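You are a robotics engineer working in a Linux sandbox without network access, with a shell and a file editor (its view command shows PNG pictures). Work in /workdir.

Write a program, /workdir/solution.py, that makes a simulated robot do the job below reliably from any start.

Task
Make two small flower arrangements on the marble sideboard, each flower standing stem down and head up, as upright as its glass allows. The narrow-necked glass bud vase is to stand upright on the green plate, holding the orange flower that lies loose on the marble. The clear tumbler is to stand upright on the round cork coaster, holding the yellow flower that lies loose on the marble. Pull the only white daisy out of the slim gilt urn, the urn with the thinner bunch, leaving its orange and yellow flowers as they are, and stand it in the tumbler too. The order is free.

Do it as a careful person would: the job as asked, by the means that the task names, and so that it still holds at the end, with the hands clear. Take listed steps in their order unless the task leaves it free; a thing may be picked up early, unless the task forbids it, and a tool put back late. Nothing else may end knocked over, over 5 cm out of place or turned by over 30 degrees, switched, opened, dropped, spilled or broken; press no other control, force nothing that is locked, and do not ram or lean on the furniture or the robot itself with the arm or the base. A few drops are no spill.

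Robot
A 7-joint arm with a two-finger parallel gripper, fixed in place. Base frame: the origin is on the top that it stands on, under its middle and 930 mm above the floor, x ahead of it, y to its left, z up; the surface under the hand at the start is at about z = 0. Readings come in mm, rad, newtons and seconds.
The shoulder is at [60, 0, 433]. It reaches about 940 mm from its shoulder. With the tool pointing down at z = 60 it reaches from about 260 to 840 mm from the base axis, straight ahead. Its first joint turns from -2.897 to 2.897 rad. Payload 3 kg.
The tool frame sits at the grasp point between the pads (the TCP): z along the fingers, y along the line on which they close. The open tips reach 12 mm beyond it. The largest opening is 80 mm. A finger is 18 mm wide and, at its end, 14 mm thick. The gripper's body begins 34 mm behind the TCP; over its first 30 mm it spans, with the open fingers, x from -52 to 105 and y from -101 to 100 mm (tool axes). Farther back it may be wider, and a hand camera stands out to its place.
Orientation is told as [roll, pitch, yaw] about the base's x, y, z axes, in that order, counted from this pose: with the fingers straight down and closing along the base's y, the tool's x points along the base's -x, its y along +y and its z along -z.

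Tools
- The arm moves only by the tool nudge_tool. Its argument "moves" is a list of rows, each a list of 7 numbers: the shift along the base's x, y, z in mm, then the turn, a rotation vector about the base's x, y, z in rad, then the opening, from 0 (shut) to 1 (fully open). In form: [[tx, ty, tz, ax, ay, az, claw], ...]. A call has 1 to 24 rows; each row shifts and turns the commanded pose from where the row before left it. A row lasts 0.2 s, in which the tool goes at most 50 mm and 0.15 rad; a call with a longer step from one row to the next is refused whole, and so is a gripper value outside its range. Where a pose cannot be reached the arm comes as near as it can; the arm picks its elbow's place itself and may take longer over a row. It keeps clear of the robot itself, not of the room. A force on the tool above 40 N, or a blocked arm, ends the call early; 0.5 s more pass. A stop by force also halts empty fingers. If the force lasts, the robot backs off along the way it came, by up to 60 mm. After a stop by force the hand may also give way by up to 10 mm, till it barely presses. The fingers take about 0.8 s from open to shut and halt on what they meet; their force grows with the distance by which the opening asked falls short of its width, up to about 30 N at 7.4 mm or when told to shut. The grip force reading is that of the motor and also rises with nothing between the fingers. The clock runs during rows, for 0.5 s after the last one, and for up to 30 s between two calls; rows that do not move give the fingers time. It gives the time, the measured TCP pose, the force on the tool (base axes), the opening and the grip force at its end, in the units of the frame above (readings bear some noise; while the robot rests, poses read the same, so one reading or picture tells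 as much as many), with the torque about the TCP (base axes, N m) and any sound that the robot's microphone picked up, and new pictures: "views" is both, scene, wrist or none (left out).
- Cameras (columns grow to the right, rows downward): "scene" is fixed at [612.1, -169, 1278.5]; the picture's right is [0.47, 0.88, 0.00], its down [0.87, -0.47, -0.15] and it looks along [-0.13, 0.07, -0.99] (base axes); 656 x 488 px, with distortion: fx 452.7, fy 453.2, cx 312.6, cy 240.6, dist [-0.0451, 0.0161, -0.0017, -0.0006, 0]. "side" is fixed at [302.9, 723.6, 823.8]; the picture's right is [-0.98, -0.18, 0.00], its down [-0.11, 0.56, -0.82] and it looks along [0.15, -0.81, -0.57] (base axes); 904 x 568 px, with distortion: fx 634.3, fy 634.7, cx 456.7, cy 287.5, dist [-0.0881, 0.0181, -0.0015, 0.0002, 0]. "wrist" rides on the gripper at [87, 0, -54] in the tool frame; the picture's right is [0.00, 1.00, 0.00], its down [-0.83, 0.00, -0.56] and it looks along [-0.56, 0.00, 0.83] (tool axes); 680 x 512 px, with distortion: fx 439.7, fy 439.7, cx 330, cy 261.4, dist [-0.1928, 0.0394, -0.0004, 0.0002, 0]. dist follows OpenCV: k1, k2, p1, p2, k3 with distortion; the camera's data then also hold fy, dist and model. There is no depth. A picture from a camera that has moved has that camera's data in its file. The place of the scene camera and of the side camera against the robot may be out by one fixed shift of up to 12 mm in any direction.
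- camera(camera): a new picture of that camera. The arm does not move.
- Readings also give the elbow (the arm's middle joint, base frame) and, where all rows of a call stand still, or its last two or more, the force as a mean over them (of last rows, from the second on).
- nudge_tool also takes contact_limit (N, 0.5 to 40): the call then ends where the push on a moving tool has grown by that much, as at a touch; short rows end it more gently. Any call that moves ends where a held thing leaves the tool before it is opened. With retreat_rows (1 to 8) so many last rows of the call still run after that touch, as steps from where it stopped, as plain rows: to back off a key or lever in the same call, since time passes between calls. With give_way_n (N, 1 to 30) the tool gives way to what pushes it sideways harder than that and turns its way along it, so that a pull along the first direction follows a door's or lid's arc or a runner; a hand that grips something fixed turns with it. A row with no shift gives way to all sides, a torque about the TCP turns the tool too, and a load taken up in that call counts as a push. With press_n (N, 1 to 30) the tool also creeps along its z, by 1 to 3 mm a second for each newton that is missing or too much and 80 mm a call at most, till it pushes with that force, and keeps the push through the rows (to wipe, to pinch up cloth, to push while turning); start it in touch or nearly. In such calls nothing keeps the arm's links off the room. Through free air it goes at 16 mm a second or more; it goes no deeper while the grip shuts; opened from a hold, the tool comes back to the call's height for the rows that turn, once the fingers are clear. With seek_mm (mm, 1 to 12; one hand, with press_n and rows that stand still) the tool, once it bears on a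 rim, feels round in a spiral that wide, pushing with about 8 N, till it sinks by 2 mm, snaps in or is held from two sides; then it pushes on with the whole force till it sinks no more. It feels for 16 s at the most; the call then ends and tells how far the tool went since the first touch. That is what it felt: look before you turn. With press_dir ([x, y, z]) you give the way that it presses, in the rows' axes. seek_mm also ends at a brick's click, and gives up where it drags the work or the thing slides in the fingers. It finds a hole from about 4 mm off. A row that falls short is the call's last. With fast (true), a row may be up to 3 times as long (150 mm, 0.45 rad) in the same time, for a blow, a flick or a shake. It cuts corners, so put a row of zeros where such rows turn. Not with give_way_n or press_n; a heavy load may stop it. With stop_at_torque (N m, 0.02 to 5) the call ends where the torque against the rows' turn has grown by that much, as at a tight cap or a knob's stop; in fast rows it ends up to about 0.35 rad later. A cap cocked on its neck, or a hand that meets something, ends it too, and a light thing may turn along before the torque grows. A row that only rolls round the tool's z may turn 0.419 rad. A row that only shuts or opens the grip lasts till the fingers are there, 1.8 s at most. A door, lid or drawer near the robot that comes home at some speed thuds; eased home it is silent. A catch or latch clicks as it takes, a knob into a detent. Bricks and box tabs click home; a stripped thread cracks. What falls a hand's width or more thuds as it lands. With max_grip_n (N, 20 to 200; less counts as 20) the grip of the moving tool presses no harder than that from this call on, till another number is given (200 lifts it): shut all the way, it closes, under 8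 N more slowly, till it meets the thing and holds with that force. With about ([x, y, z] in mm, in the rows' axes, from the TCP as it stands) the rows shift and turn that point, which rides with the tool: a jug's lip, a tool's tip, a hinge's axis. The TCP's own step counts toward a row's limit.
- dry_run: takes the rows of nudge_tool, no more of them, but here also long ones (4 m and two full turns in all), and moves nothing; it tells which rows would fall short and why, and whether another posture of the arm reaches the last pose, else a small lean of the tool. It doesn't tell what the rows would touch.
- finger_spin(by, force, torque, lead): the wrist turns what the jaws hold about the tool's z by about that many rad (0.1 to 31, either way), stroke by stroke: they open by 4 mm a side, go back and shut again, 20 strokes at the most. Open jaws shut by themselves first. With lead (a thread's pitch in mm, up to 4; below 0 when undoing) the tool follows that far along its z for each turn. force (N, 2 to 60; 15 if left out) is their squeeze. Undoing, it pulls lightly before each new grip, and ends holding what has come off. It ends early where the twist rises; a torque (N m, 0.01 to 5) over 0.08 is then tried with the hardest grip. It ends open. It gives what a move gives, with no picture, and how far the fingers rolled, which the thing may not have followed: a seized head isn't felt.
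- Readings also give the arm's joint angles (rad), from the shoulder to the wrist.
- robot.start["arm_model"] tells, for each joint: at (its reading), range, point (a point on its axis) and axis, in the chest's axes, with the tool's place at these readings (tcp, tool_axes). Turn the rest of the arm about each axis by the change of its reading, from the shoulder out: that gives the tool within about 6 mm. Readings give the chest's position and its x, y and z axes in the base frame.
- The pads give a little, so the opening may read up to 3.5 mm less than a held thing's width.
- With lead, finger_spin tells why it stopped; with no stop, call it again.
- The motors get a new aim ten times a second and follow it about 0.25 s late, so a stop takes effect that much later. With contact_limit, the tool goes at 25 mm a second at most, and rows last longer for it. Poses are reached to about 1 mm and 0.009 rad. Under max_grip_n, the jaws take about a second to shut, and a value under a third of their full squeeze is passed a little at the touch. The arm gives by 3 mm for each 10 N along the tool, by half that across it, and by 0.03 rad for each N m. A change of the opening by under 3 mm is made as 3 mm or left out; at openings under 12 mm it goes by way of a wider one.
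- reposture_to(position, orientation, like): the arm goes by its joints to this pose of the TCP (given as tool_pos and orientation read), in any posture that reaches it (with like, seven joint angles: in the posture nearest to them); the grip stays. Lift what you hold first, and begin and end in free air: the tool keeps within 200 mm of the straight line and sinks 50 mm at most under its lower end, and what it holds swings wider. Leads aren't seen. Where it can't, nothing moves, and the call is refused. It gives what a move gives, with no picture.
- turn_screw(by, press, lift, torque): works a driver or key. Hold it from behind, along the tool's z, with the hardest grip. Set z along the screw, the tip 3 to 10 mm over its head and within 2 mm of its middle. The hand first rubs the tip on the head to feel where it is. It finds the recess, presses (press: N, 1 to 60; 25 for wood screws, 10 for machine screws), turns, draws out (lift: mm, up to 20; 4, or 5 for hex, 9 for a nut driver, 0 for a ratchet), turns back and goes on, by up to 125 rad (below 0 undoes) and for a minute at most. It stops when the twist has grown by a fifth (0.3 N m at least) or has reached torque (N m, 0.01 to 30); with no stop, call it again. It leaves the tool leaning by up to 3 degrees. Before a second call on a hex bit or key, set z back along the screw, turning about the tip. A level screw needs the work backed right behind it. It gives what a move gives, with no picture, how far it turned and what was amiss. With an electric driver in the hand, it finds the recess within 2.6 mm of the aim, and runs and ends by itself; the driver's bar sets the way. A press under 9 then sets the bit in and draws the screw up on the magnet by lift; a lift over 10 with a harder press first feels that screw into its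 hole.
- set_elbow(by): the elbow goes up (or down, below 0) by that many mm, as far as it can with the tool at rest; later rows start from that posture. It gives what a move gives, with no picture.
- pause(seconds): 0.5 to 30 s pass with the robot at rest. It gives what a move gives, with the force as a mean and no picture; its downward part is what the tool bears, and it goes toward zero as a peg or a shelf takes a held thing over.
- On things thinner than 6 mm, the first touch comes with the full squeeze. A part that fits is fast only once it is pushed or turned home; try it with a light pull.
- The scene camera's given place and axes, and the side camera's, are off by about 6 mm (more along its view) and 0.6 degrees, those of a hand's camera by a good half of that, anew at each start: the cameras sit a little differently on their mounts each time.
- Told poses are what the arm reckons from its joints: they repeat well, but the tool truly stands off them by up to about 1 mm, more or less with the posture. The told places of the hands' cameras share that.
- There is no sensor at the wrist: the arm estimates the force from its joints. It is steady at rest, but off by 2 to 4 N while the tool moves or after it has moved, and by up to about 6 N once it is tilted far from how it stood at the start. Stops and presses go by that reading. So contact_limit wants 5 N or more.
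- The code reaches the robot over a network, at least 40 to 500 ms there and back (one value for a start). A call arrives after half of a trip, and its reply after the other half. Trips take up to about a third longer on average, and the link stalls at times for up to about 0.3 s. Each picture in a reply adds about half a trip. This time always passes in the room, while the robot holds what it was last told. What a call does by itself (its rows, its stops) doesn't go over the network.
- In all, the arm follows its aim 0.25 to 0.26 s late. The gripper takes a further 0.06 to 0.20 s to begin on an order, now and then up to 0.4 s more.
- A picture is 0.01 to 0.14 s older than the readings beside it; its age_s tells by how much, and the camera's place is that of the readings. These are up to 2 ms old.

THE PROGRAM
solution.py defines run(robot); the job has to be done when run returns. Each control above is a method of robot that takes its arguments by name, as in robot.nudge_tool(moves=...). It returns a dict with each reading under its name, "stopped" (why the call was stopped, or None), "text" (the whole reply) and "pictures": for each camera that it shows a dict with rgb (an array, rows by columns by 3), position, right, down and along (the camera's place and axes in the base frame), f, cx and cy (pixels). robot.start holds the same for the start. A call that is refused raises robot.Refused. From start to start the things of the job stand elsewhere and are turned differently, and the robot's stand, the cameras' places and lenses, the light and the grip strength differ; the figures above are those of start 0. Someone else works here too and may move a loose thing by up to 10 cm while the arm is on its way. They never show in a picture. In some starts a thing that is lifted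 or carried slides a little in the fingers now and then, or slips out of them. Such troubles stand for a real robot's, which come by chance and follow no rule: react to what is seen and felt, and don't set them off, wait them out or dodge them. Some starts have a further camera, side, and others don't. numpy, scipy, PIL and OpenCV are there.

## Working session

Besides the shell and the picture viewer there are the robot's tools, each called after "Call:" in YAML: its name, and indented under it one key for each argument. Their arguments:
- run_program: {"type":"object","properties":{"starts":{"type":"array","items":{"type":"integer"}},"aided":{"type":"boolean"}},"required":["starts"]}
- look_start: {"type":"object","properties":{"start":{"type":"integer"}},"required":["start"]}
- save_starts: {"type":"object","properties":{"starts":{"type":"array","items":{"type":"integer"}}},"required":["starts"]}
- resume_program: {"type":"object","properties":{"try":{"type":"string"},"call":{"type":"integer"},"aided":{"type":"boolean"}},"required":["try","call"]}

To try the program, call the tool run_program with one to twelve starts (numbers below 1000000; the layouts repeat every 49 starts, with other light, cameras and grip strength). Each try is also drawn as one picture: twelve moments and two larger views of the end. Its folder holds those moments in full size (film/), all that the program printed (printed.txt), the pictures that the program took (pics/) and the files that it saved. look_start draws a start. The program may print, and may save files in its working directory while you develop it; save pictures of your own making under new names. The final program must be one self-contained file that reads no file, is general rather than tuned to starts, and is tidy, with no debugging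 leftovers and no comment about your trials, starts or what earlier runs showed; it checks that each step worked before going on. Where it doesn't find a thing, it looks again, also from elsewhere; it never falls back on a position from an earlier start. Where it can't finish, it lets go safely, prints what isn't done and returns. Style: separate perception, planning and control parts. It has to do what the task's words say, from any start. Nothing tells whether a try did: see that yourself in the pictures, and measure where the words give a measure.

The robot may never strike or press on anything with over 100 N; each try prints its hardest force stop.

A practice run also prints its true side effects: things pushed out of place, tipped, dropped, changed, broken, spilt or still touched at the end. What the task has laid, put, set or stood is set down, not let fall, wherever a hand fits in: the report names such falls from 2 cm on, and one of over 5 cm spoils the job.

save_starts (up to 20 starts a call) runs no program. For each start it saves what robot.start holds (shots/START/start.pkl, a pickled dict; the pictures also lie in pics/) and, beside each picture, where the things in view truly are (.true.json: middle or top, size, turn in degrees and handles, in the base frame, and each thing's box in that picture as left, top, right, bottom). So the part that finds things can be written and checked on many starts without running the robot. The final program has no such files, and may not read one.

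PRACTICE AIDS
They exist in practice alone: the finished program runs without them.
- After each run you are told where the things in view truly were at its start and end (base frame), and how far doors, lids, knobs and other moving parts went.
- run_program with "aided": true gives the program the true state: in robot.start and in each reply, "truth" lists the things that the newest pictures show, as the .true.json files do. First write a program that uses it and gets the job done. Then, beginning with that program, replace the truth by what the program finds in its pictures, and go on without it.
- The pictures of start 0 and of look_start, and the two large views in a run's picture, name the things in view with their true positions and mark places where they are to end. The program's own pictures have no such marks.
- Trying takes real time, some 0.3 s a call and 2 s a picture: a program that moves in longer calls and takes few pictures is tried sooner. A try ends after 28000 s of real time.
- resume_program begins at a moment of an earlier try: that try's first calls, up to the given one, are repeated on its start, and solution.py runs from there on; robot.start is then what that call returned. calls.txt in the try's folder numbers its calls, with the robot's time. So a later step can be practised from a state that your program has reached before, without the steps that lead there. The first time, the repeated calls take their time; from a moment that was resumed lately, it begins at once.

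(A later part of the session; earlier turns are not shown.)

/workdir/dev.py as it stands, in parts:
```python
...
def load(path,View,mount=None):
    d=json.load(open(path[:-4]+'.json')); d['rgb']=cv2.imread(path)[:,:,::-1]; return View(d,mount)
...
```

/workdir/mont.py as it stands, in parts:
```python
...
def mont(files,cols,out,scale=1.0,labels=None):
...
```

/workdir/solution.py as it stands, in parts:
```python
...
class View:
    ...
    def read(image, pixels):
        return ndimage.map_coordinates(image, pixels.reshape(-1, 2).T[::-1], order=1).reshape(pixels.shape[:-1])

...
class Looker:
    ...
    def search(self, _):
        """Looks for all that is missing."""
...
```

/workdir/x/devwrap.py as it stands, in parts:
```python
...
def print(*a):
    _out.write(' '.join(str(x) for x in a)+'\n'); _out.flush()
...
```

Call:
run_program:
  starts: [1012,1013,1014,1015,1016,1017,1018,1019,1020,1021,1022,1023]

```text
start 1012: the program ran to its end; ended at 386 s after 212 calls; force stops 0; side effects: none; picture: runs/068_start1012/film.png
truly, at the start (base frame, mm): spare silk marigold middle [328.0, -280.0, 13.0], turned 135.0 degrees; bud vase top [217.0, -418.0, 12.0], turned -141.0 degrees; bud vase middle [217.0, -418.0, 75.0], turned -141.0 degrees; side plate top [480.0, -378.0, 6.0], turned 95.0 degrees; tumbler middle [505.0, -742.0, 46.0], turned -80.0 degrees; coaster top [293.0, -547.0, 6.0], turned -146.0 degrees; silk daisy middle [3.0, -264.0, 319.0], turned 135.0 degrees; tumbler top [505.0, -742.0, 12.0], turned -80.0 degrees; spare silk marigold middle [243.0, -195.0, 13.0], turned 135.0 degrees; silk marigold middle [83.0, -332.0, 288.0], turned 135.0 degrees; silk marigold middle [92.0, -293.0, 289.0], turned 135.0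 degrees; silk marigold middle [43.0, -386.0, 282.0], turned 135.0 degrees; silk marigold middle [-1.0, -398.0, 285.0], turned 135.0 degrees; silk marigold middle [95.0, -330.0, 251.0], turned 135.0 degrees; silk marigold middle [65.0, -363.0, 251.0], turned 135.0 degrees; silk marigold middle [51.0, -232.0, 278.0], turned 135.0 degrees
truly, at the end (base frame, mm): spare silk marigold middle [483.0, -381.0, 133.0], turned -43.0 degrees; bud vase top [481.0, -378.0, 18.0], turned -141.0 degrees; bud vase middle [481.0, -378.0, 81.0], turned -141.0 degrees; side plate top [480.0, -378.0, 6.0], turned 95.0 degrees; tumbler middle [295.0, -544.0, 52.0], turned -158.0 degrees; coaster top [294.0, -546.0, 6.0], turned -146.0 degrees; silk daisy middle [337.0, -608.0, 103.0], turned -11.0 degrees; tumbler top [295.0, -544.0, 18.0], turned -158.0 degrees; spare silk marigold middle [307.0, -510.0, 132.0], turned -13.0 degrees; silk marigold middle [92.0, -293.0, 289.0], turned 135.0 degrees; silk marigold middle [83.0, -332.0, 288.0], turned 135.0 degrees; silk marigold middle [51.0, -232.0, 278.0], turned 135.0 degrees; silk marigold middle [43.0, -386.0, 282.0], turned 135.0 degrees; silk marigold middle [-26.0, -232.0, 287.0], turned 135.0 degrees; silk marigold middle [-1.0, -398.0, 285.0], turned 135.0 degrees; silk marigold middle [69.0, -252.0, 251.0], turned 135.0 degrees
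truly, parts that move: silver drawer slides from 0 (shut) to 400 (open) mm: 0 at the start, 0 to 0 on the way, 0 at the end; drawer key turns from 0 (shut) to 90 (open) degrees: -0 at the start, -0 to -0 on the way, -0 at the end; silver drawer ring turns from 0 (shut) to 120 (open) degrees: 0 at the start, 0 to 0 on the way, 0 at the end
Both arrangements are made.

start 1013: the program ran to its end; ended at 423 s after 222 calls; force stops 0; side effects: none; picture: runs/068_start1013/film.png
truly, at the start (base frame, mm): spare silk marigold middle [380.0, -16.0, 13.0], turned 180.0 degrees; bud vase top [353.0, -235.0, 12.0], turned -94.0 degrees; bud vase middle [353.0, -235.0, 75.0], turned -94.0 degrees; side plate top [654.0, 60.0, 6.0], turned 29.0 degrees; tumbler middle [852.0, -189.0, 46.0], turned -63.0 degrees; coaster top [617.0, -186.0, 6.0], turned -47.0 degrees; silk daisy middle [138.0, -235.0, 319.0], turned -180.0 degrees; tumbler top [852.0, -189.0, 12.0], turned -63.0 degrees; spare silk marigold middle [260.0, -16.0, 13.0], turned 180.0 degrees; silk marigold middle [223.0, -192.0, 289.0], turned -180.0 degrees; silk marigold middle [243.0, -226.0, 288.0], turned 180.0 degrees; silk marigold middle [250.0, -216.0, 251.0], turned 180.0 degrees; silk marigold middle [253.0, -292.0, 282.0], turned -180.0 degrees; silk marigold middle [150.0, -178.0, 278.0], turned 180.0 degrees; silk marigold middle [253.0, -261.0, 251.0], turned -180.0 degrees; silk marigold middle [176.0, -179.0, 251.0], turned -180.0 degrees
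truly, at the end (base frame, mm): spare silk marigold middle [653.0, 61.0, 133.0], turned 35.0 degrees; bud vase top [653.0, 59.0, 18.0], turned 156.0 degrees; bud vase middle [653.0, 59.0, 81.0], turned 156.0 degrees; side plate top [654.0, 60.0, 6.0], turned 29.0 degrees; tumbler middle [615.0, -182.0, 52.0], turned -85.0 degrees; coaster top [617.0, -186.0, 6.0], turned -47.0 degrees; silk daisy middle [574.0, -247.0, 104.0], turned -75.0 degrees; tumbler top [615.0, -182.0, 18.0], turned -85.0 degrees; spare silk marigold middle [596.0, -151.0, 132.0], turned 18.0 degrees; silk marigold middle [223.0, -192.0, 289.0], turned -180.0 degrees; silk marigold middle [243.0, -226.0, 288.0], turned 180.0 degrees; silk marigold middle [150.0, -178.0, 278.0], turned 180.0 degrees; silk marigold middle [253.0, -292.0, 282.0], turned -180.0 degrees
truly, parts that move: silver drawer slides from 0 (shut) to 400 (open) mm: 0 at the start, 0 to 0 on the way, 0 at the end; drawer key turns from 0 (shut) to 90 (open) degrees: -0 at the start, -0 to -0 on the way, -0 at the end; silver drawer ring turns from 0 (shut) to 120 (open) degrees: 0 at the start, 0 to 0 on the way, 0 at the end; candle drawer ring turns from 0 (shut) to 120 (open) degrees: 0 at the start, 0 to 0 on the way, 0 at the end
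Both arrangements are made.

start 1014: the program ran to its end; ended at 650 s after 354 calls; force stops 0; side effects: none; picture: runs/068_start1014/film.png
truly, at the start (base frame, mm): spare silk marigold middle [380.0, -16.0, 13.0], turned 180.0 degrees; bud vase top [397.0, -235.0, 12.0], turned -133.0 degrees; bud vase middle [397.0, -235.0, 75.0], turned -133.0 degrees; side plate top [602.0, 36.0, 6.0], turned -19.0 degrees; tumbler middle [841.0, -115.0, 46.0], turned -54.0 degrees; coaster top [581.0, -180.0, 6.0], turned -152.0 degrees; silk daisy middle [138.0, -235.0, 319.0], turned -180.0 degrees; tumbler top [841.0, -115.0, 12.0], turned -54.0 degrees; spare silk marigold middle [260.0, -16.0, 13.0], turned 180.0 degrees; silk marigold middle [223.0, -192.0, 289.0], turned -180.0 degrees; silk marigold middle [243.0, -226.0, 288.0], turned 180.0 degrees; silk marigold middle [150.0, -178.0, 278.0], turned 180.0 degrees; silk marigold middle [250.0, -216.0, 251.0], turned 180.0 degrees; silk marigold middle [253.0, -293.0, 282.0], turned -180.0 degrees; silk marigold middle [176.0, -180.0, 251.0], turned 180.0 degrees; silk marigold middle [253.0, -261.0, 251.0], turned -180.0 degrees
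truly, at the end (base frame, mm): spare silk marigold middle [602.0, 35.0, 133.0], turned 24.0 degrees; bud vase top [604.0, 36.0, 18.0], turned 178.0 degrees; bud vase middle [604.0, 36.0, 81.0], turned 178.0 degrees; side plate top [602.0, 36.0, 6.0], turned -19.0 degrees; tumbler middle [583.0, -181.0, 52.0], turned -74.0 degrees; coaster top [581.0, -180.0, 6.0], turned -152.0 degrees; silk daisy middle [526.0, -232.0, 104.0], turned -93.0 degrees; tumbler top [583.0, -181.0, 18.0], turned -74.0 degrees; spare silk marigold middle [600.0, -212.0, 132.0], turned 28.0 degrees; silk marigold middle [223.0, -192.0, 289.0], turned -180.0 degrees; silk marigold middle [243.0, -226.0, 288.0], turned 180.0 degrees; silk marigold middle [150.0, -178.0, 278.0], turned 180.0 degrees; silk marigold middle [253.0, -293.0, 282.0], turned -180.0 degrees
truly, parts that move: silver drawer slides from 0 (shut) to 400 (open) mm: 0 at the start, 0 to 0 on the way, 0 at the end; drawer key turns from 0 (shut) to 90 (open) degrees: -0 at the start, -0 to -0 on the way, -0 at the end; silver drawer ring turns from 0 (shut) to 120 (open) degrees: 0 at the start, 0 to 0 on the way, 0 at the end
Setback: not seen in the tumbler: white daisy, yellow flower.
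Setback: the white daisy is not where it was.
Both arrangements are made.

start 1015: the program ran to its end; ended at 380 s after 202 calls; force stops 0; side effects: none; picture: runs/068_start1015/film.png
truly, at the start (base frame, mm): spare silk marigold middle [328.0, -351.0, 13.0], turned 135.0 degrees; bud vase middle [224.0, -521.0, 75.0], turned -10.0 degrees; side plate top [493.0, -435.0, 6.0], turned 164.0 degrees; tumbler middle [542.0, -667.0, 46.0], turned -151.0 degrees; coaster top [315.0, -632.0, 6.0], turned -116.0 degrees; silk daisy middle [3.0, -335.0, 319.0], turned 135.0 degrees; tumbler top [542.0, -667.0, 12.0], turned -151.0 degrees; spare silk marigold middle [243.0, -266.0, 13.0], turned 135.0 degrees; silk marigold middle [92.0, -364.0, 289.0], turned 135.0 degrees
truly, at the end (base frame, mm): spare silk marigold middle [491.0, -434.0, 133.0], turned -23.0 degrees; bud vase top [492.0, -436.0, 18.0], turned -10.0 degrees; bud vase middle [492.0, -436.0, 81.0], turned -10.0 degrees; side plate top [493.0, -435.0, 6.0], turned 164.0 degrees; tumbler middle [317.0, -626.0, 52.0], turned -146.0 degrees; coaster top [315.0, -632.0, 6.0], turned -115.0 degrees; silk daisy middle [243.0, -648.0, 104.0], turned -117.0 degrees; tumbler top [317.0, -626.0, 18.0], turned -146.0 degrees; spare silk marigold middle [317.0, -590.0, 132.0], turned 2.0 degrees; silk marigold middle [92.0, -364.0, 289.0], turned 135.0 degrees; silk marigold middle [51.0, -303.0, 278.0], turned 135.0 degrees; silk marigold middle [83.0, -402.0, 288.0], turned 135.0 degrees; silk marigold middle [-26.0, -303.0, 287.0], turned 135.0 degrees; silk marigold middle [69.0, -322.0, 251.0], turned 135.0 degrees; silk marigold middle [43.0, -456.0, 282.0], turned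 135.0 degrees
truly, parts that move: crystal drop turns from -50 (shut) to 50 (open) degrees: 0 at the start, 0 to 0 on the way, 0 at the end; drawer key turns from 0 (shut) to 90 (open) degrees: -0 at the start, -0 to -0 on the way, -0 at the end
Both arrangements are made.

start 1016: the program ran to its end; ended at 381 s after 199 calls; force stops 0; side effects: none; picture: runs/068_start1016/film.png
truly, at the start (base frame, mm): spare silk marigold middle [328.0, -351.0, 13.0], turned 135.0 degrees; bud vase top [345.0, -461.0, 12.0], turned 161.0 degrees; bud vase middle [345.0, -461.0, 75.0], turned 161.0 degrees; side plate top [561.0, -595.0, 6.0], turned -32.0 degrees; tumbler middle [414.0, -709.0, 46.0], turned -133.0 degrees; coaster top [301.0, -629.0, 6.0], turned 144.0 degrees; silk daisy middle [3.0, -335.0, 319.0], turned 135.0 degrees; spare silk marigold middle [243.0, -266.0, 13.0], turned 135.0 degrees; silk marigold middle [92.0, -364.0, 289.0], turned 135.0 degrees; silk marigold middle [83.0, -402.0, 288.0], turned 135.0 degrees; silk marigold middle [43.0, -456.0, 282.0], turned 135.0 degrees; silk marigold middle [51.0, -303.0, 278.0], turned 135.0 degrees; silk marigold middle [-1.0, -469.0, 285.0], turned 135.0 degrees; silk marigold middle [-26.0, -303.0, 287.0], turned 135.0 degrees; silk marigold middle [95.0, -401.0, 251.0], turned 135.0 degrees; silk marigold middle [-56.0, -449.0, 288.0], turned 135.0 degrees
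truly, at the end (base frame, mm): spare silk marigold middle [563.0, -594.0, 133.0], turned 9.0 degrees; bud vase top [561.0, -595.0, 18.0], turned 136.0 degrees; bud vase middle [561.0, -595.0, 81.0], turned 136.0 degrees; side plate top [561.0, -595.0, 6.0], turned -32.0 degrees; tumbler middle [305.0, -628.0, 52.0], turned -132.0 degrees; coaster top [301.0, -628.0, 6.0], turned 144.0 degrees; silk daisy middle [267.0, -561.0, 103.0], turned 165.0 degrees; tumbler top [305.0, -628.0, 18.0], turned -132.0 degrees; spare silk marigold middle [330.0, -602.0, 132.0], turned -43.0 degrees; silk marigold middle [92.0, -364.0, 289.0], turned 135.0 degrees; silk marigold middle [51.0, -303.0, 278.0], turned 135.0 degrees; silk marigold middle [83.0, -402.0, 288.0], turned 135.0 degrees; silk marigold middle [-26.0, -303.0, 287.0], turned 135.0 degrees; silk marigold middle [69.0, -322.0, 251.0], turned 135.0 degrees; silk marigold middle [43.0, -456.0, 282.0], turned 135.0 degrees
truly, parts that move: crystal drop turns from -50 (shut) to 50 (open) degrees: 0 at the start, 0 to 0 on the way, 0 at the end; silver drawer slides from 0 (shut) to 400 (open) mm: 0 at the start, 0 to 0 on the way, 0 at the end; drawer key turns from 0 (shut) to 90 (open) degrees: -0 at the start, -0 to -0 on the way, -0 at the end; silver drawer ring turns from 0 (shut) to 120 (open) degrees: 0 at the start, 0 to 0 on the way, 0 at the end; candle drawer ring turns from 0 (shut) to 120 (open) degrees: 0 at the start, 0 to 0 on the way, 0 at the end
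Both arrangements are made.

start 1017: the program ran to its end; ended at 439 s after 212 calls; force stops 0; side effects: none; picture: runs/068_start1017/film.png
truly, at the start (base frame, mm): spare silk marigold middle [480.0, 34.0, 13.0], turned 180.0 degrees; bud vase top [478.0, -174.0, 12.0], turned -18.0 degrees; bud vase middle [478.0, -174.0, 75.0], turned -18.0 degrees; side plate top [715.0, 98.0, 6.0], turned 57.0 degrees; tumbler middle [911.0, -103.0, 46.0], turned 13.0 degrees; coaster top [672.0, -189.0, 6.0], turned -143.0 degrees; silk daisy middle [238.0, -185.0, 319.0], turned -180.0 degrees; tumbler top [911.0, -103.0, 12.0], turned 13.0 degrees; spare silk marigold middle [360.0, 34.0, 13.0], turned 180.0 degrees; silk marigold middle [343.0, -176.0, 288.0], turned 180.0 degrees; silk marigold middle [323.0, -142.0, 289.0], turned -180.0 degrees; silk marigold middle [353.0, -243.0, 282.0], turned -180.0 degrees; silk marigold middle [350.0, -166.0, 251.0], turned 180.0 degrees; silk marigold middle [250.0, -128.0, 278.0], turned 180.0 degrees; silk marigold middle [353.0, -211.0, 251.0], turned -180.0 degrees; silk marigold middle [331.0, -282.0, 285.0], turned 180.0 degrees
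truly, at the end (base frame, mm): spare silk marigold middle [716.0, 95.0, 133.0], turned 51.0 degrees; bud vase top [714.0, 97.0, 18.0], turned -43.0 degrees; bud vase middle [714.0, 97.0, 81.0], turned -43.0 degrees; side plate top [715.0, 98.0, 6.0], turned 57.0 degrees; tumbler middle [670.0, -183.0, 52.0], turned -35.0 degrees; coaster top [672.0, -189.0, 6.0], turned -143.0 degrees; silk daisy middle [736.0, -224.0, 103.0], turned 16.0 degrees; tumbler top [670.0, -183.0, 18.0], turned -35.0 degrees; spare silk marigold middle [662.0, -149.0, 133.0], turned 30.0 degrees; silk marigold middle [323.0, -142.0, 289.0], turned -180.0 degrees; silk marigold middle [343.0, -176.0, 288.0], turned 180.0 degrees; silk marigold middle [250.0, -128.0, 278.0], turned 180.0 degrees; silk marigold middle [195.0, -183.0, 287.0], turned -180.0 degrees; silk marigold middle [353.0, -243.0, 282.0], turned -180.0 degrees; silk marigold middle [276.0, -130.0, 251.0], turned 180.0 degrees; silk marigold middle [331.0, -282.0, 285.0], turned 180.0 degrees
truly, parts that move: silver drawer slides from 0 (shut) to 400 (open) mm: 0 at the start, 0 to 0 on the way, 0 at the end; drawer key turns from 0 (shut) to 90 (open) degrees: -0 at the start, -0 to -0 on the way, -0 at the end; silver drawer ring turns from 0 (shut) to 120 (open) degrees: 0 at the start, 0 to 0 on the way, 0 at the end
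Both arrangements are made.

start 1018: the program ran to its end; ended at 429 s after 203 calls; force stops 0; side effects: none; picture: runs/068_start1018/film.png
truly, at the start (base frame, mm): spare silk marigold middle [328.0, -351.0, 13.0], turned 135.0 degrees; bud vase middle [171.0, -462.0, 75.0], turned -160.0 degrees; side plate top [626.0, -548.0, 6.0], turned 151.0 degrees; tumbler middle [493.0, -687.0, 46.0], turned 139.0 degrees; coaster top [332.0, -629.0, 6.0], turned 135.0 degrees; silk daisy middle [3.0, -335.0, 319.0], turned 135.0 degrees; tumbler top [493.0, -687.0, 12.0], turned 139.0 degrees; spare silk marigold middle [243.0, -266.0, 13.0], turned 135.0 degrees; silk marigold middle [83.0, -402.0, 288.0], turned 135.0 degrees; silk marigold middle [92.0, -364.0, 289.0], turned 135.0 degrees; silk marigold middle [43.0, -456.0, 282.0], turned 135.0 degrees; silk marigold middle [-1.0, -469.0, 285.0], turned 135.0 degrees; silk marigold middle [-56.0, -449.0, 288.0], turned 135.0 degrees; silk marigold middle [-26.0, -303.0, 287.0], turned 135.0 degrees; silk marigold middle [51.0, -303.0, 278.0], turned 135.0 degrees; silk marigold middle [-82.0, -390.0, 283.0], turned 135.0 degrees
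truly, at the end (base frame, mm): spare silk marigold middle [626.0, -548.0, 133.0], turned 10.0 degrees; bud vase top [626.0, -545.0, 18.0], turned -78.0 degrees; bud vase middle [626.0, -545.0, 81.0], turned -78.0 degrees; side plate top [626.0, -548.0, 6.0], turned 151.0 degrees; tumbler middle [331.0, -627.0, 52.0], turned 134.0 degrees; coaster top [333.0, -629.0, 6.0], turned 135.0 degrees; silk daisy middle [256.0, -644.0, 104.0], turned -120.0 degrees; tumbler top [331.0, -627.0, 18.0], turned 134.0 degrees; spare silk marigold middle [349.0, -596.0, 132.0], turned -32.0 degrees; silk marigold middle [92.0, -364.0, 289.0], turned 135.0 degrees; silk marigold middle [51.0, -303.0, 278.0], turned 135.0 degrees; silk marigold middle [83.0, -402.0, 288.0], turned 135.0 degrees; silk marigold middle [-26.0, -303.0, 287.0], turned 135.0 degrees; silk marigold middle [69.0, -322.0, 251.0], turned 135.0 degrees; silk marigold middle [43.0, -456.0, 282.0], turned 135.0 degrees
truly, parts that move: drawer key turns from 0 (shut) to 90 (open) degrees: -0 at the start, -0 to -0 on the way, -0 at the end
Both arrangements are made.

start 1019: the program ran to its end; ended at 400 s after 202 calls; force stops 0; side effects: none; picture: runs/068_start1019/film.png
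truly, at the start (base frame, mm): spare silk marigold middle [328.0, -351.0, 13.0], turned 135.0 degrees; bud vase middle [163.0, -430.0, 75.0], turned -120.0 degrees; side plate top [529.0, -495.0, 6.0], turned 108.0 degrees; tumbler middle [417.0, -714.0, 46.0], turned -151.0 degrees; coaster top [332.0, -629.0, 6.0], turned 135.0 degrees; silk daisy middle [3.0, -335.0, 319.0], turned 135.0 degrees; tumbler top [417.0, -714.0, 12.0], turned -151.0 degrees; spare silk marigold middle [243.0, -266.0, 13.0], turned 135.0 degrees; silk marigold middle [92.0, -364.0, 289.0], turned 135.0 degrees; silk marigold middle [83.0, -402.0, 288.0], turned 135.0 degrees; silk marigold middle [51.0, -303.0, 278.0], turned 135.0 degrees; silk marigold middle [69.0, -322.0, 251.0], turned 135.0 degrees; silk marigold middle [95.0, -401.0, 251.0], turned 135.0 degrees; silk marigold middle [43.0, -456.0, 282.0], turned 135.0 degrees
truly, at the end (base frame, mm): spare silk marigold middle [528.0, -499.0, 133.0], turned 2.0 degrees; bud vase top [530.0, -497.0, 18.0], turned -95.0 degrees; bud vase middle [530.0, -497.0, 81.0], turned -95.0 degrees; side plate top [529.0, -495.0, 6.0], turned 108.0 degrees; tumbler middle [335.0, -630.0, 52.0], turned -151.0 degrees; coaster top [333.0, -630.0, 6.0], turned 135.0 degrees; silk daisy middle [260.0, -613.0, 104.0], turned -145.0 degrees; tumbler top [335.0, -630.0, 18.0], turned -151.0 degrees; spare silk marigold middle [343.0, -595.0, 133.0], turned -12.0 degrees; silk marigold middle [92.0, -364.0, 289.0], turned 135.0 degrees; silk marigold middle [51.0, -303.0, 278.0], turned 135.0 degrees; silk marigold middle [83.0, -402.0, 288.0], turned 135.0 degrees; silk marigold middle [-26.0, -303.0, 287.0], turned 135.0 degrees; silk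 marigold middle [69.0, -322.0, 251.0], turned 135.0 degrees; silk marigold middle [43.0, -456.0, 282.0], turned 135.0 degrees
truly, parts that move: crystal drop turns from -50 (shut) to 50 (open) degrees: 0 at the start, 0 to 0 on the way, 0 at the end; silver drawer slides from 0 (shut) to 400 (open) mm: 0 at the start, 0 to 0 on the way, 0 at the end; drawer key turns from 0 (shut) to 90 (open) degrees: -0 at the start, -0 to -0 on the way, -0 at the end; silver drawer ring turns from 0 (shut) to 120 (open) degrees: 0 at the start, 0 to 0 on the way, 0 at the end
Both arrangements are made.

start 1020: the program ran to its end; ended at 587 s after 269 calls; force stops 0; side effects: none; picture: runs/068_start1020/film.png
truly, at the start (base frame, mm): spare silk marigold middle [380.0, -16.0, 13.0], turned 180.0 degrees; bud vase top [486.0, -43.0, 12.0], turned -151.0 degrees; bud vase middle [486.0, -43.0, 75.0], turned -151.0 degrees; side plate top [756.0, 33.0, 6.0], turned -1.0 degrees; tumbler middle [855.0, -130.0, 46.0], turned 20.0 degrees; coaster top [588.0, -235.0, 6.0], turned 77.0 degrees; silk daisy middle [138.0, -235.0, 319.0], turned -180.0 degrees; tumbler top [855.0, -130.0, 12.0], turned 20.0 degrees; spare silk marigold middle [260.0, -16.0, 13.0], turned 180.0 degrees; silk marigold middle [231.0, -332.0, 285.0], turned 180.0 degrees; silk marigold middle [253.0, -293.0, 282.0], turned -180.0 degrees; silk marigold middle [243.0, -226.0, 288.0], turned 180.0 degrees; silk marigold middle [177.0, -357.0, 288.0], turned 180.0 degrees; silk marigold middle [223.0, -192.0, 289.0], turned -180.0 degrees; silk marigold middle [118.0, -334.0, 283.0], turned -180.0 degrees; silk marigold middle [249.0, -319.0, 254.0], turned -180.0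 degrees
truly, at the end (base frame, mm): spare silk marigold middle [760.0, 31.0, 133.0], turned 37.0 degrees; bud vase top [759.0, 33.0, 18.0], turned 159.0 degrees; bud vase middle [759.0, 33.0, 81.0], turned 159.0 degrees; side plate top [756.0, 33.0, 6.0], turned -1.0 degrees; tumbler middle [597.0, -228.0, 52.0], turned -46.0 degrees; coaster top [589.0, -234.0, 6.0], turned 78.0 degrees; silk daisy middle [519.0, -233.0, 104.0], turned -130.0 degrees; tumbler top [597.0, -228.0, 18.0], turned -46.0 degrees; spare silk marigold middle [599.0, -192.0, 132.0], turned 162.0 degrees; silk marigold middle [223.0, -192.0, 289.0], turned -180.0 degrees; silk marigold middle [243.0, -226.0, 288.0], turned 180.0 degrees; silk marigold middle [150.0, -178.0, 278.0], turned 180.0 degrees; silk marigold middle [253.0, -293.0, 282.0], turned -180.0 degrees
truly, parts that move: drawer key turns from 0 (shut) to 90 (open) degrees: -0 at the start, -0 to -0 on the way, -0 at the end; silver drawer slides from 0 (shut) to 400 (open) mm: 0 at the start, 0 to 0 on the way, 0 at the end; silver drawer ring turns from 0 (shut) to 120 (open) degrees: 0 at the start, 0 to 0 on the way, 0 at the end
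Both arrangements are made.

start 1021: the program ran to its end; ended at 444 s after 217 calls; force stops 0; side effects: none; picture: runs/068_start1021/film.png
truly, at the start (base frame, mm): spare silk marigold middle [328.0, -351.0, 13.0], turned 135.0 degrees; bud vase middle [174.0, -461.0, 75.0], turned 176.0 degrees; side plate top [486.0, -530.0, 6.0], turned 141.0 degrees; tumbler middle [555.0, -706.0, 46.0], turned -142.0 degrees; coaster top [243.0, -566.0, 6.0], turned 149.0 degrees; silk daisy middle [3.0, -335.0, 319.0], turned 135.0 degrees; tumbler top [555.0, -706.0, 12.0], turned -142.0 degrees; spare silk marigold middle [243.0, -266.0, 13.0], turned 135.0 degrees; silk marigold middle [92.0, -364.0, 289.0], turned 135.0 degrees; silk marigold middle [83.0, -402.0, 288.0], turned 135.0 degrees; silk marigold middle [51.0, -303.0, 278.0], turned 135.0 degrees
truly, at the end (base frame, mm): spare silk marigold middle [492.0, -529.0, 133.0], turned 6.0 degrees; bud vase top [490.0, -528.0, 18.0], turned -161.0 degrees; bud vase middle [490.0, -528.0, 81.0], turned -161.0 degrees; side plate top [486.0, -530.0, 6.0], turned 141.0 degrees; tumbler middle [249.0, -561.0, 52.0], turned 134.0 degrees; coaster top [245.0, -566.0, 6.0], turned 149.0 degrees; silk daisy middle [314.0, -602.0, 104.0], turned 16.0 degrees; tumbler top [249.0, -561.0, 18.0], turned 134.0 degrees; spare silk marigold middle [259.0, -527.0, 132.0], turned -12.0 degrees; silk marigold middle [92.0, -364.0, 289.0], turned 135.0 degrees; silk marigold middle [51.0, -303.0, 278.0], turned 135.0 degrees; silk marigold middle [83.0, -402.0, 288.0], turned 135.0 degrees; silk marigold middle [-26.0, -303.0, 287.0], turned 135.0 degrees; silk marigold middle [69.0, -322.0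, 251.0], turned 135.0 degrees; silk marigold middle [43.0, -456.0, 282.0], turned 135.0 degrees
truly, parts that move: silver drawer slides from 0 (shut) to 400 (open) mm: 0 at the start, 0 to 0 on the way, 0 at the end; drawer key turns from 0 (shut) to 90 (open) degrees: -0 at the start, -0 to -0 on the way, -0 at the end; silver drawer ring turns from 0 (shut) to 120 (open) degrees: 0 at the start, 0 to 0 on the way, 0 at the end
Both arrangements are made.

start 1022: the program ran to its end; ended at 408 s after 222 calls; force stops 0; side effects: none; picture: runs/068_start1022/film.png
truly, at the start (base frame, mm): spare silk marigold middle [380.0, -16.0, 13.0], turned 180.0 degrees; bud vase top [373.0, -205.0, 12.0], turned -27.0 degrees; bud vase middle [373.0, -205.0, 75.0], turned -27.0 degrees; side plate top [564.0, 15.0, 6.0], turned 5.0 degrees; tumbler middle [851.0, -180.0, 46.0], turned 81.0 degrees; coaster top [562.0, -180.0, 6.0], turned 0.0 degrees; silk daisy middle [138.0, -235.0, 319.0], turned -180.0 degrees; tumbler top [851.0, -180.0, 12.0], turned 81.0 degrees; spare silk marigold middle [260.0, -16.0, 13.0], turned 180.0 degrees; silk marigold middle [223.0, -192.0, 289.0], turned -180.0 degrees; silk marigold middle [243.0, -226.0, 288.0], turned 180.0 degrees
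truly, at the end (base frame, mm): spare silk marigold middle [566.0, 12.0, 133.0], turned 22.0 degrees; bud vase top [564.0, 14.0, 18.0], turned -27.0 degrees; bud vase middle [564.0, 14.0, 81.0], turned -27.0 degrees; side plate top [564.0, 15.0, 6.0], turned 5.0 degrees; tumbler middle [558.0, -177.0, 52.0], turned 59.0 degrees; coaster top [562.0, -180.0, 6.0], turned 0.0 degrees; silk daisy middle [538.0, -252.0, 104.0], turned -59.0 degrees; tumbler top [558.0, -177.0, 18.0], turned 59.0 degrees; spare silk marigold middle [531.0, -154.0, 132.0], turned 37.0 degrees; silk marigold middle [223.0, -192.0, 289.0], turned -180.0 degrees; silk marigold middle [243.0, -226.0, 288.0], turned 180.0 degrees; silk marigold middle [150.0, -178.0, 278.0], turned 180.0 degrees; silk marigold middle [253.0, -293.0, 282.0], turned -180.0 degrees
truly, parts that move: silver drawer slides from 0 (shut) to 400 (open) mm: 0 at the start, 0 to 0 on the way, 0 at the end; drawer key turns from 0 (shut) to 90 (open) degrees: -0 at the start, -0 to -0 on the way, -0 at the end; silver drawer ring turns from 0 (shut) to 120 (open) degrees: 0 at the start, 0 to 0 on the way, 0 at the end
Both arrangements are made.

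start 1023: the program ran to its end; ended at 416 s after 203 calls; force stops 0; side effects: none; picture: runs/068_start1023/film.png
truly, at the start (base frame, mm): spare silk marigold middle [480.0, -16.0, 13.0], turned 180.0 degrees; bud vase top [543.0, -183.0, 12.0], turned 92.0 degrees; bud vase middle [543.0, -183.0, 75.0], turned 92.0 degrees; side plate top [678.0, 37.0, 6.0], turned 57.0 degrees; tumbler middle [896.0, -169.0, 46.0], turned 167.0 degrees; coaster top [698.0, -172.0, 6.0], turned 84.0 degrees; silk daisy middle [238.0, -235.0, 319.0], turned -180.0 degrees; tumbler top [896.0, -169.0, 12.0], turned 167.0 degrees; spare silk marigold middle [360.0, -16.0, 13.0], turned 180.0 degrees; silk marigold middle [343.0, -226.0, 288.0], turned 180.0 degrees; silk marigold middle [323.0, -192.0, 289.0], turned -180.0 degrees; silk marigold middle [353.0, -293.0, 282.0], turned -180.0 degrees; silk marigold middle [350.0, -216.0, 251.0], turned 180.0 degrees; silk marigold middle [353.0, -261.0, 251.0], turned -180.0 degrees; silk marigold middle [331.0, -332.0, 285.0], turned 180.0 degrees; silk marigold middle [250.0, -178.0, 278.0], turned 180.0 degrees
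truly, at the end (base frame, mm): spare silk marigold middle [682.0, 33.0, 133.0], turned 25.0 degrees; bud vase top [680.0, 36.0, 18.0], turned 92.0 degrees; bud vase middle [680.0, 36.0, 81.0], turned 92.0 degrees; side plate top [678.0, 37.0, 6.0], turned 57.0 degrees; tumbler middle [703.0, -177.0, 52.0], turned 115.0 degrees; coaster top [699.0, -173.0, 6.0], turned 84.0 degrees; silk daisy middle [662.0, -242.0, 103.0], turned -77.0 degrees; tumbler top [703.0, -177.0, 18.0], turned 115.0 degrees; spare silk marigold middle [728.0, -202.0, 132.0], turned 46.0 degrees; silk marigold middle [323.0, -192.0, 289.0], turned -180.0 degrees; silk marigold middle [250.0, -178.0, 278.0], turned 180.0 degrees; silk marigold middle [343.0, -226.0, 288.0], turned 180.0 degrees; silk marigold middle [195.0, -233.0, 287.0], turned -180.0 degrees; silk marigold middle [276.0, -180.0, 251.0], turned 180.0 degrees; silk marigold middle [353.0, -293.0, 282.0], turned -180.0 degrees
truly, parts that move: silver drawer slides from 0 (shut) to 400 (open) mm: 0 at the start, 0 to 0 on the way, 0 at the end; drawer key turns from 0 (shut) to 90 (open) degrees: -0 at the start, -0 to -0 on the way, -0 at the end; silver drawer ring turns from 0 (shut) to 120 (open) degrees: 0 at the start, 0 to 0 on the way, 0 at the end; candle drawer ring turns from 0 (shut) to 120 (open) degrees: 0 at the start, 0 to 0 on the way, 0 at the end
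Both arrangements are made.
```

View /workdir/runs/068_start1014/film.png

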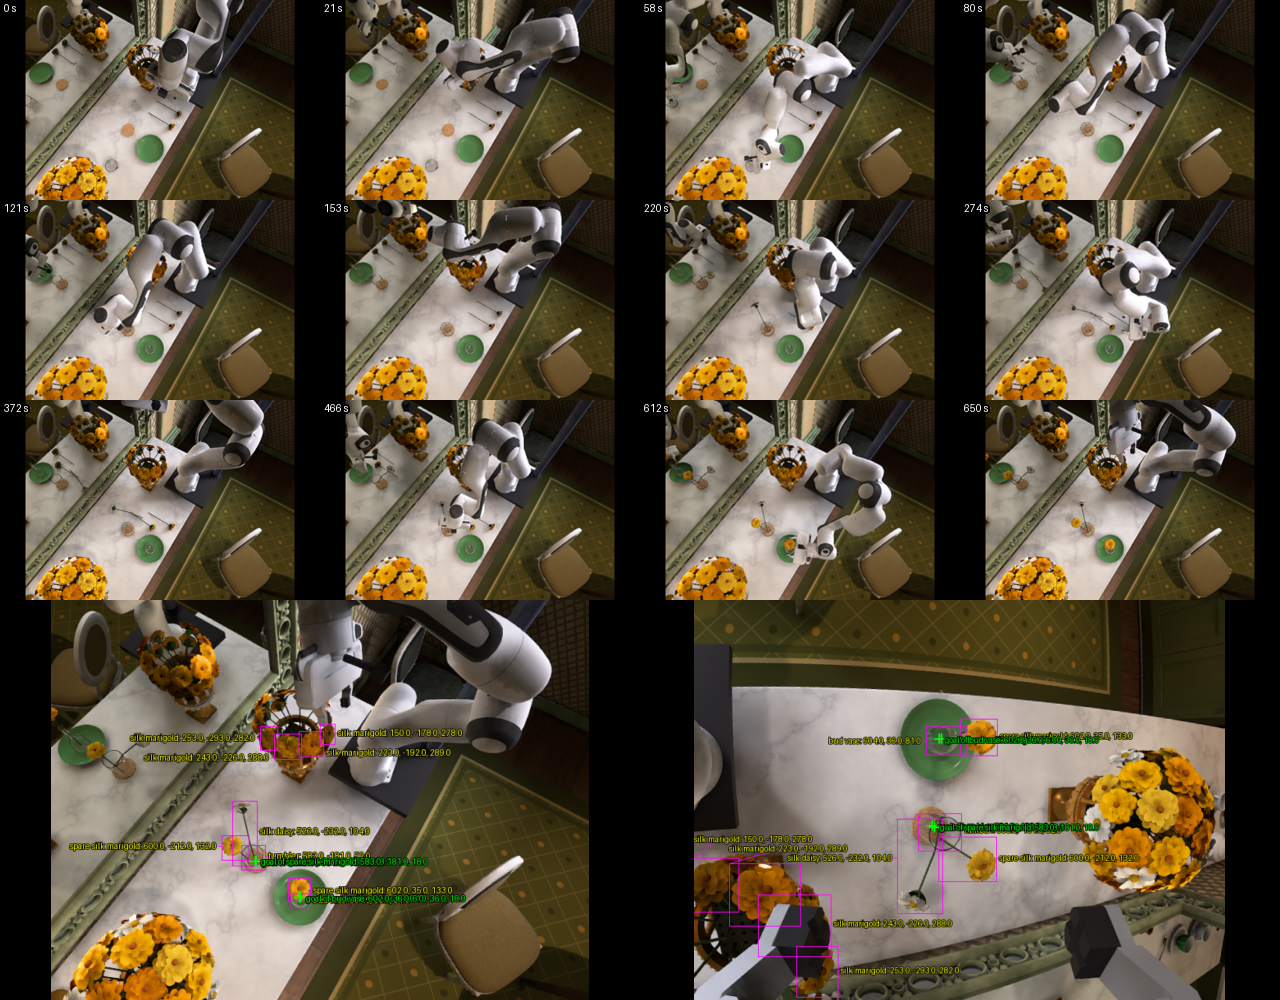

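```bash
cd /workdir; ls runs/068_start1014/pics | grep png | tr '\n' ' '; head -5 runs/068_start1014/calls.txt | cut -c1-200; cat mont.py
```

```text
000_scene.png 000_side.png 000_wrist.png 001_scene.png 010_wrist.png 011_scene.png 013_wrist.png 016_wrist.png 020_wrist.png 024_wrist.png 028_wrist.png 031_wrist.png 037_wrist.png 040_wrist.png 047_wrist.png 052_wrist.png 057_wrist.png 060_wrist.png 065_wrist.png 069_wrist.png 071_wrist.png 078_wrist.png 083_wrist.png 085_wrist.png 089_wrist.png 095_wrist.png 099_wrist.png 103_wrist.png 107_wrist.png 111_wrist.png 118_wrist.png 119_wrist.png 122_wrist.png 124_wrist.png 126_wrist.png 129_wrist.png 133_wrist.png 137_wrist.png 141_wrist.png 144_wrist.png 149_wrist.png 153_wrist.png 156_wrist.png 163_wrist.png 164_wrist.png 172_wrist.png 174_wrist.png 177_wrist.png 180_wrist.png 188_wrist.png 192_wrist.png 196_wrist.png 199_wrist.png 203_wrist.png 206_wrist.png 209_wrist.png 210_scene.png 212_wrist.png 216_wrist.png 219_wrist.png 224_wrist.png 227_wrist.png 232_wrist.png 235_wrist.png 239_wrist.png 240_scene.png 242_wrist.png 246_wrist.png 249_wrist.png 251_wrist.png 255_wrist.png 258_wrist.png 260_wrist.png 261_wrist.png 263_wrist.png 266_wrist.png 268_wrist.png 270_wrist.png 275_wrist.png 280_wrist.png 285_wrist.png 288_wrist.png 296_wrist.png 299_wrist.png 302_wrist.png 308_wrist.png 309_wrist.png 315_wrist.png 317_wrist.png 319_wrist.png 322_wrist.png 333_wrist.png 337_wrist.png 340_wrist.png 344_wrist.png 347_wrist.png 349_wrist.png 356_wrist.png 359_wrist.png 363_wrist.png 367_wrist.png 368_wrist.png 371_wrist.png 374_wrist.png 376_wrist.png 379_wrist.png 384_wrist.png 387_wrist.png 389_wrist.png 393_wrist.png 1 0.8 s nudge_tool
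2 2.2 s nudge_tool
3 3.5 s reposture_to
4 4.8 s reposture_to
5 6.5 s reposture_to
import sys,cv2,numpy as np
def mont(files,cols,out,scale=1.0,labels=None):
    ims=[cv2.imread(f) if isinstance(f,str) else f for f in files]
    ims=[cv2.resize(i,None,fx=scale,fy=scale,interpolation=cv2.INTER_AREA if scale<1 else cv2.INTER_CUBIC) for i in ims]
    h=max(i.shape[0] for i in ims);w=max(i.shape[1] for i in ims)
    rows=(len(ims)+cols-1)//cols
    M=np.zeros((rows*h,cols*w,3),np.uint8)
    for k,i in enumerate(ims):
        r,c=divmod(k,cols);M[r*h:r*h+i.shape[0],c*w:c*w+i.shape[1]]=i
        if labels: cv2.putText(M,str(labels[k]),(c*w+5,r*h+18),0,0.6,(255,0,255),2)
    cv2.imwrite(out,M)
if __name__=='__main__':
    mont(sys.argv[4:],int(sys.argv[2]),sys.argv[1],float(sys.argv[3]),[f.split('/')[-1][:-4] if 'shots' not in f else f.split('/')[1] for f in sys.argv[4:]])
```

```bash
cd /workdir && P=runs/068_start1014/pics; python3 mont.py m.png 3 0.62 $P/164_wrist.png $P/172_wrist.png $P/174_wrist.png $P/177_wrist.png $P/180_wrist.png $P/188_wrist.png $P/192_wrist.png $P/196_wrist.png $P/203_wrist.png; sed -n '164,190p' runs/068_start1014/calls.txt | tr '\n' ';'; ls runs/068_start1014/film
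```

```text
164 300.5 s reposture_to;165 301.3 s nudge_tool;166 304.8 s reposture_to;167 306.9 s reposture_to;168 307.6 s nudge_tool;169 311.0 s reposture_to;170 313.7 s reposture_to;171 314.4 s nudge_tool;172 317.0 s reposture_to;173 318.6 s reposture_to;174 319.4 s nudge_tool;175 320.2 s nudge_tool;176 321.6 s reposture_to;177 322.4 s nudge_tool;178 325.8 s reposture_to;179 327.2 s reposture_to;180 328.8 s reposture_to;181 329.5 s nudge_tool;182 332.1 s reposture_to;183 334.6 s reposture_to;184 335.3 s nudge_tool;185 337.2 s nudge_tool;186 338.9 s reposture_to;187 340.4 s reposture_to;188 341.2 s nudge_tool;189 343.9 s reposture_to;190 346.7 s reposture_to;00_0s.png
01_21s.png
02_58s.png
03_80s.png
04_121s.png
05_153s.png
06_220s.png
07_274s.png
08_372s.png
09_466s.png
10_612s.png
11_650s.png
```

View /workdir/m.png

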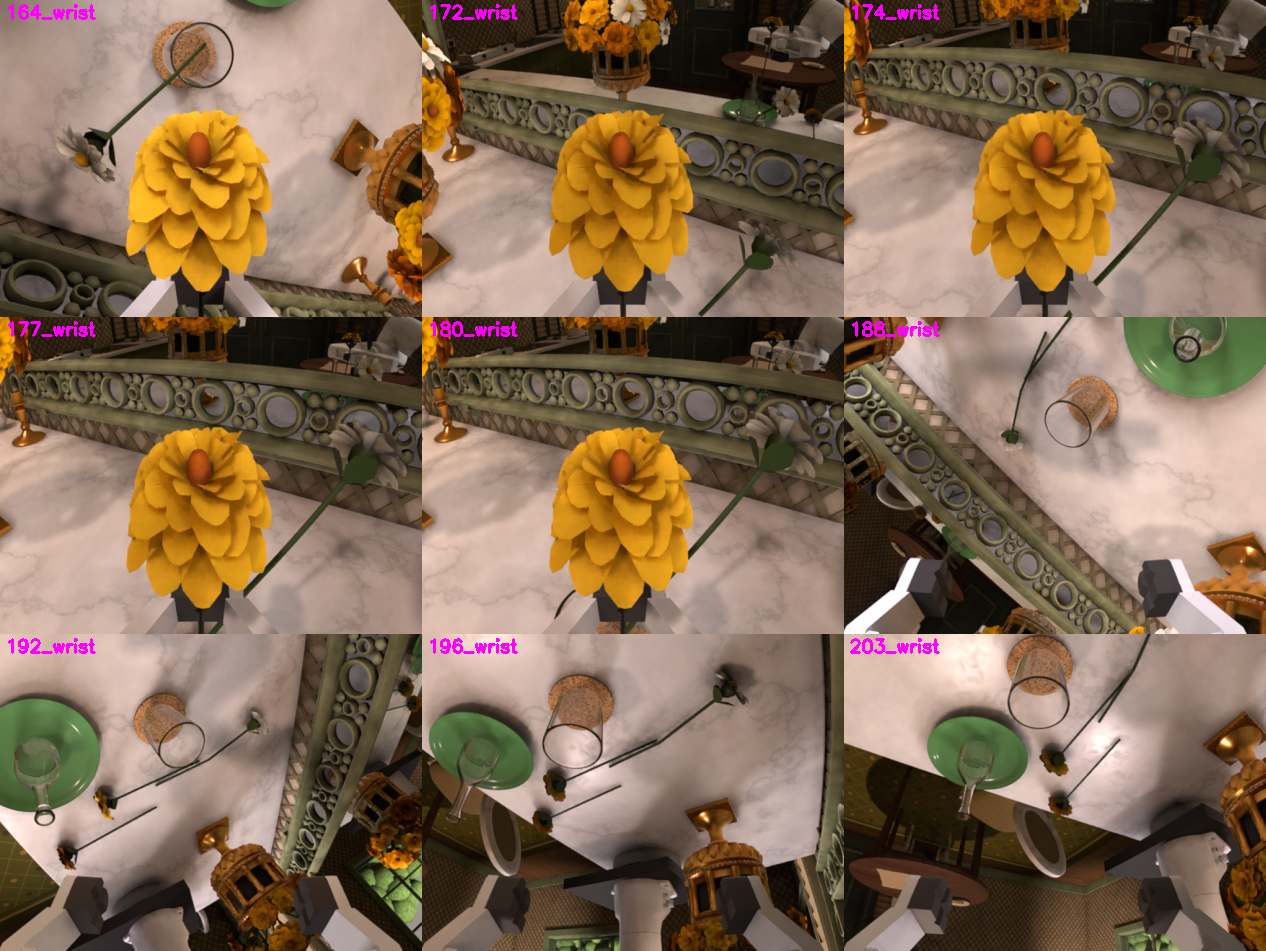

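```bash
cd /workdir && python3 - <<'EOF'
import cv2,json
from mont import mont
a=[cv2.imread(f'runs/068_start1014/film/{n}.png') for n in ('06_220s','07_274s','08_372s')]
print(a[0].shape)
mont([i[200:440,180:480] for i in a],3,'m.png',1.6)
for n in (164,172,174,177,180,188): 
    j=json.load(open(f'runs/068_start1014/pics/{n}_wrist.json')); print(n,{k:v for k,v in j.items() if k in('position','along','right','time_s','age_s')})
EOF
sed -n '140,163p' runs/068_start1014/calls.txt | tr '\n' ';'; ls runs/068_start1014
```

```text
(400, 640, 3)
164 {'position': [492.9, -231.7, 421.5], 'right': [0.8248, 0.481, 0.2973], 'along': [0.4313, -0.1951, -0.8809], 'age_s': 0.037}
172 {'position': [533.5, -114.4, 376.0], 'right': [-0.8634, -0.5043, -0.0164], 'along': [0.4404, -0.7371, -0.5126], 'age_s': 0.049}
174 {'position': [526.8, -107.7, 286.4], 'right': [-0.8678, -0.4967, -0.016], 'along': [0.4337, -0.7411, -0.5125], 'age_s': 0.033}
177 {'position': [523.0, -103.1, 276.9], 'right': [-0.8634, -0.5043, -0.0155], 'along': [0.4397, -0.7369, -0.5135], 'age_s': 0.041}
180 {'position': [516.2, -97.3, 270.9], 'right': [-0.8632, -0.5045, -0.016], 'along': [0.4389, -0.7345, -0.5175], 'age_s': 0.049}
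188 {'position': [580.0, 90.7, 420.5], 'right': [0.7067, 0.4945, -0.506], 'along': [0.0891, -0.7716, -0.6298], 'age_s': 0.032}
140 250.5 s reposture_to;141 251.2 s nudge_tool;142 256.8 s nudge_tool;143 257.6 s nudge_tool;144 259.1 s nudge_tool;145 259.9 s nudge_tool;146 262.9 s nudge_tool;147 265.4 s nudge_tool;148 266.1 s nudge_tool;149 268.5 s nudge_tool;150 273.9 s nudge_tool;151 276.2 s nudge_tool;152 278.1 s reposture_to;153 279.5 s reposture_to;154 281.3 s reposture_to;155 282.1 s nudge_tool;156 285.7 s reposture_to;157 289.1 s reposture_to;158 289.8 s nudge_tool;159 291.7 s reposture_to;160 293.1 s reposture_to;161 294.3 s reposture_to;162 295.1 s nudge_tool;163 298.2 s reposture_to;calls.txt
film
film.png
pics
printed.txt
solution.py
```

View /workdir/m.png

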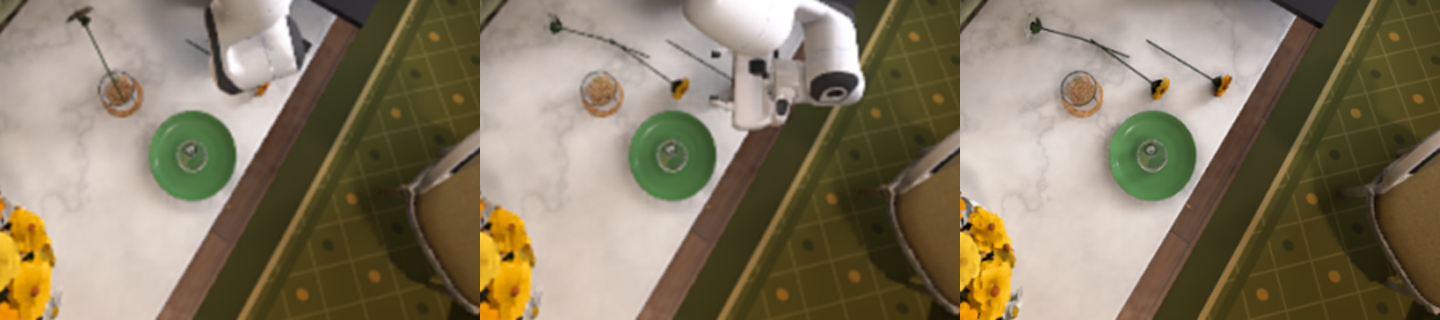

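```bash
cd /workdir && cat > t93.py <<'EOF'
import glob,pickle,numpy as np,re
rows=[]
for r in sorted(glob.glob('runs/0[4-9]*')):
    try: L=pickle.load(open(r+'/log.pkl','rb'))
    except Exception: continue
    src=open(r+'/solution.py').read(); seat=re.search(r'YELLOW: Seat\(([\d.]+), ([\d.]+)',src)
    if not seat: continue
    for k,e in enumerate(L):
        if e['held']=='yellow flower' and e['label'].endswith('follow_flower<seat_flower'):
            T=lambda e:[t for t in e['things'] if t['name']=='tumbler' and 'centre' in t]
            before=[T(x)[0] for x in L[:k-1] if T(x)]; now=T(e); after=[x for x in L[k+1:k+4] if T(x)]
            if not before or not after: continue
            c0=np.array(before[-1]['centre']); c1=np.array(T(after[0])[0]['centre'])
            ys=[t for x in after for t in x['things'] if t['name']=='spare silk marigold' and np.hypot(*(np.array(t['centre'])-c1)[:2])<110 and t['centre'][2]>60]
            rows.append((r[5:],seat[1],now and now[0].get('tilt'),now and (np.array(now[0]['centre'])-c0).tolist(),round(np.hypot(*(c1-c0)[:2]),1),ys and ys[0]['tilt']))
import collections
print(len(rows),collections.Counter((x[1],str(x[2]),'fell' if not x[5] or x[5]>10 else 'ok') for x in rows))
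for x in rows:
    if (x[2] and x[2]>0) or not x[5] or x[5]>10: print(x)
EOF
python3 t93.py; python3 - <<'EOF'
import cv2
from mont import mont
mont([cv2.imread(f'/workdir/runs/068_start1014/pics/{n}_wrist.png')[380:512,170:500] for n in (177,180)],2,'/workdir/m.png',2.0)
EOF
```

```text
109 Counter({('33.7', '0', 'ok'): 75, ('36.0', '0', 'ok'): 26, ('33.7', '0', 'fell'): 7, ('36.0', '0', 'fell'): 1})
('041_start106', '33.7', 0, [-1.0, 2.0, 0.0], np.float64(2.2), 31)
('054_start132', '33.7', 0, [1.0, -1.0, 0.0], np.float64(1.4), [])
('063_start147', '33.7', 0, [-2.0, 2.0, 0.0], np.float64(10.0), 45)
('063_start154', '33.7', 0, [1.0, 1.0, 0.0], np.float64(1.4), 39)
('063_start156', '33.7', 0, [1.0, 2.0, 0.0], np.float64(2.2), 39)
('064_start161', '33.7', 0, [0.0, 2.0, 0.0], np.float64(2.0), 40)
('064_start165', '33.7', 0, [0.0, 2.0, 0.0], np.float64(2.0), 41)
('065_start170', '36.0', 0, [1.0, 5.0, 0.0], np.float64(5.1), 44)
```

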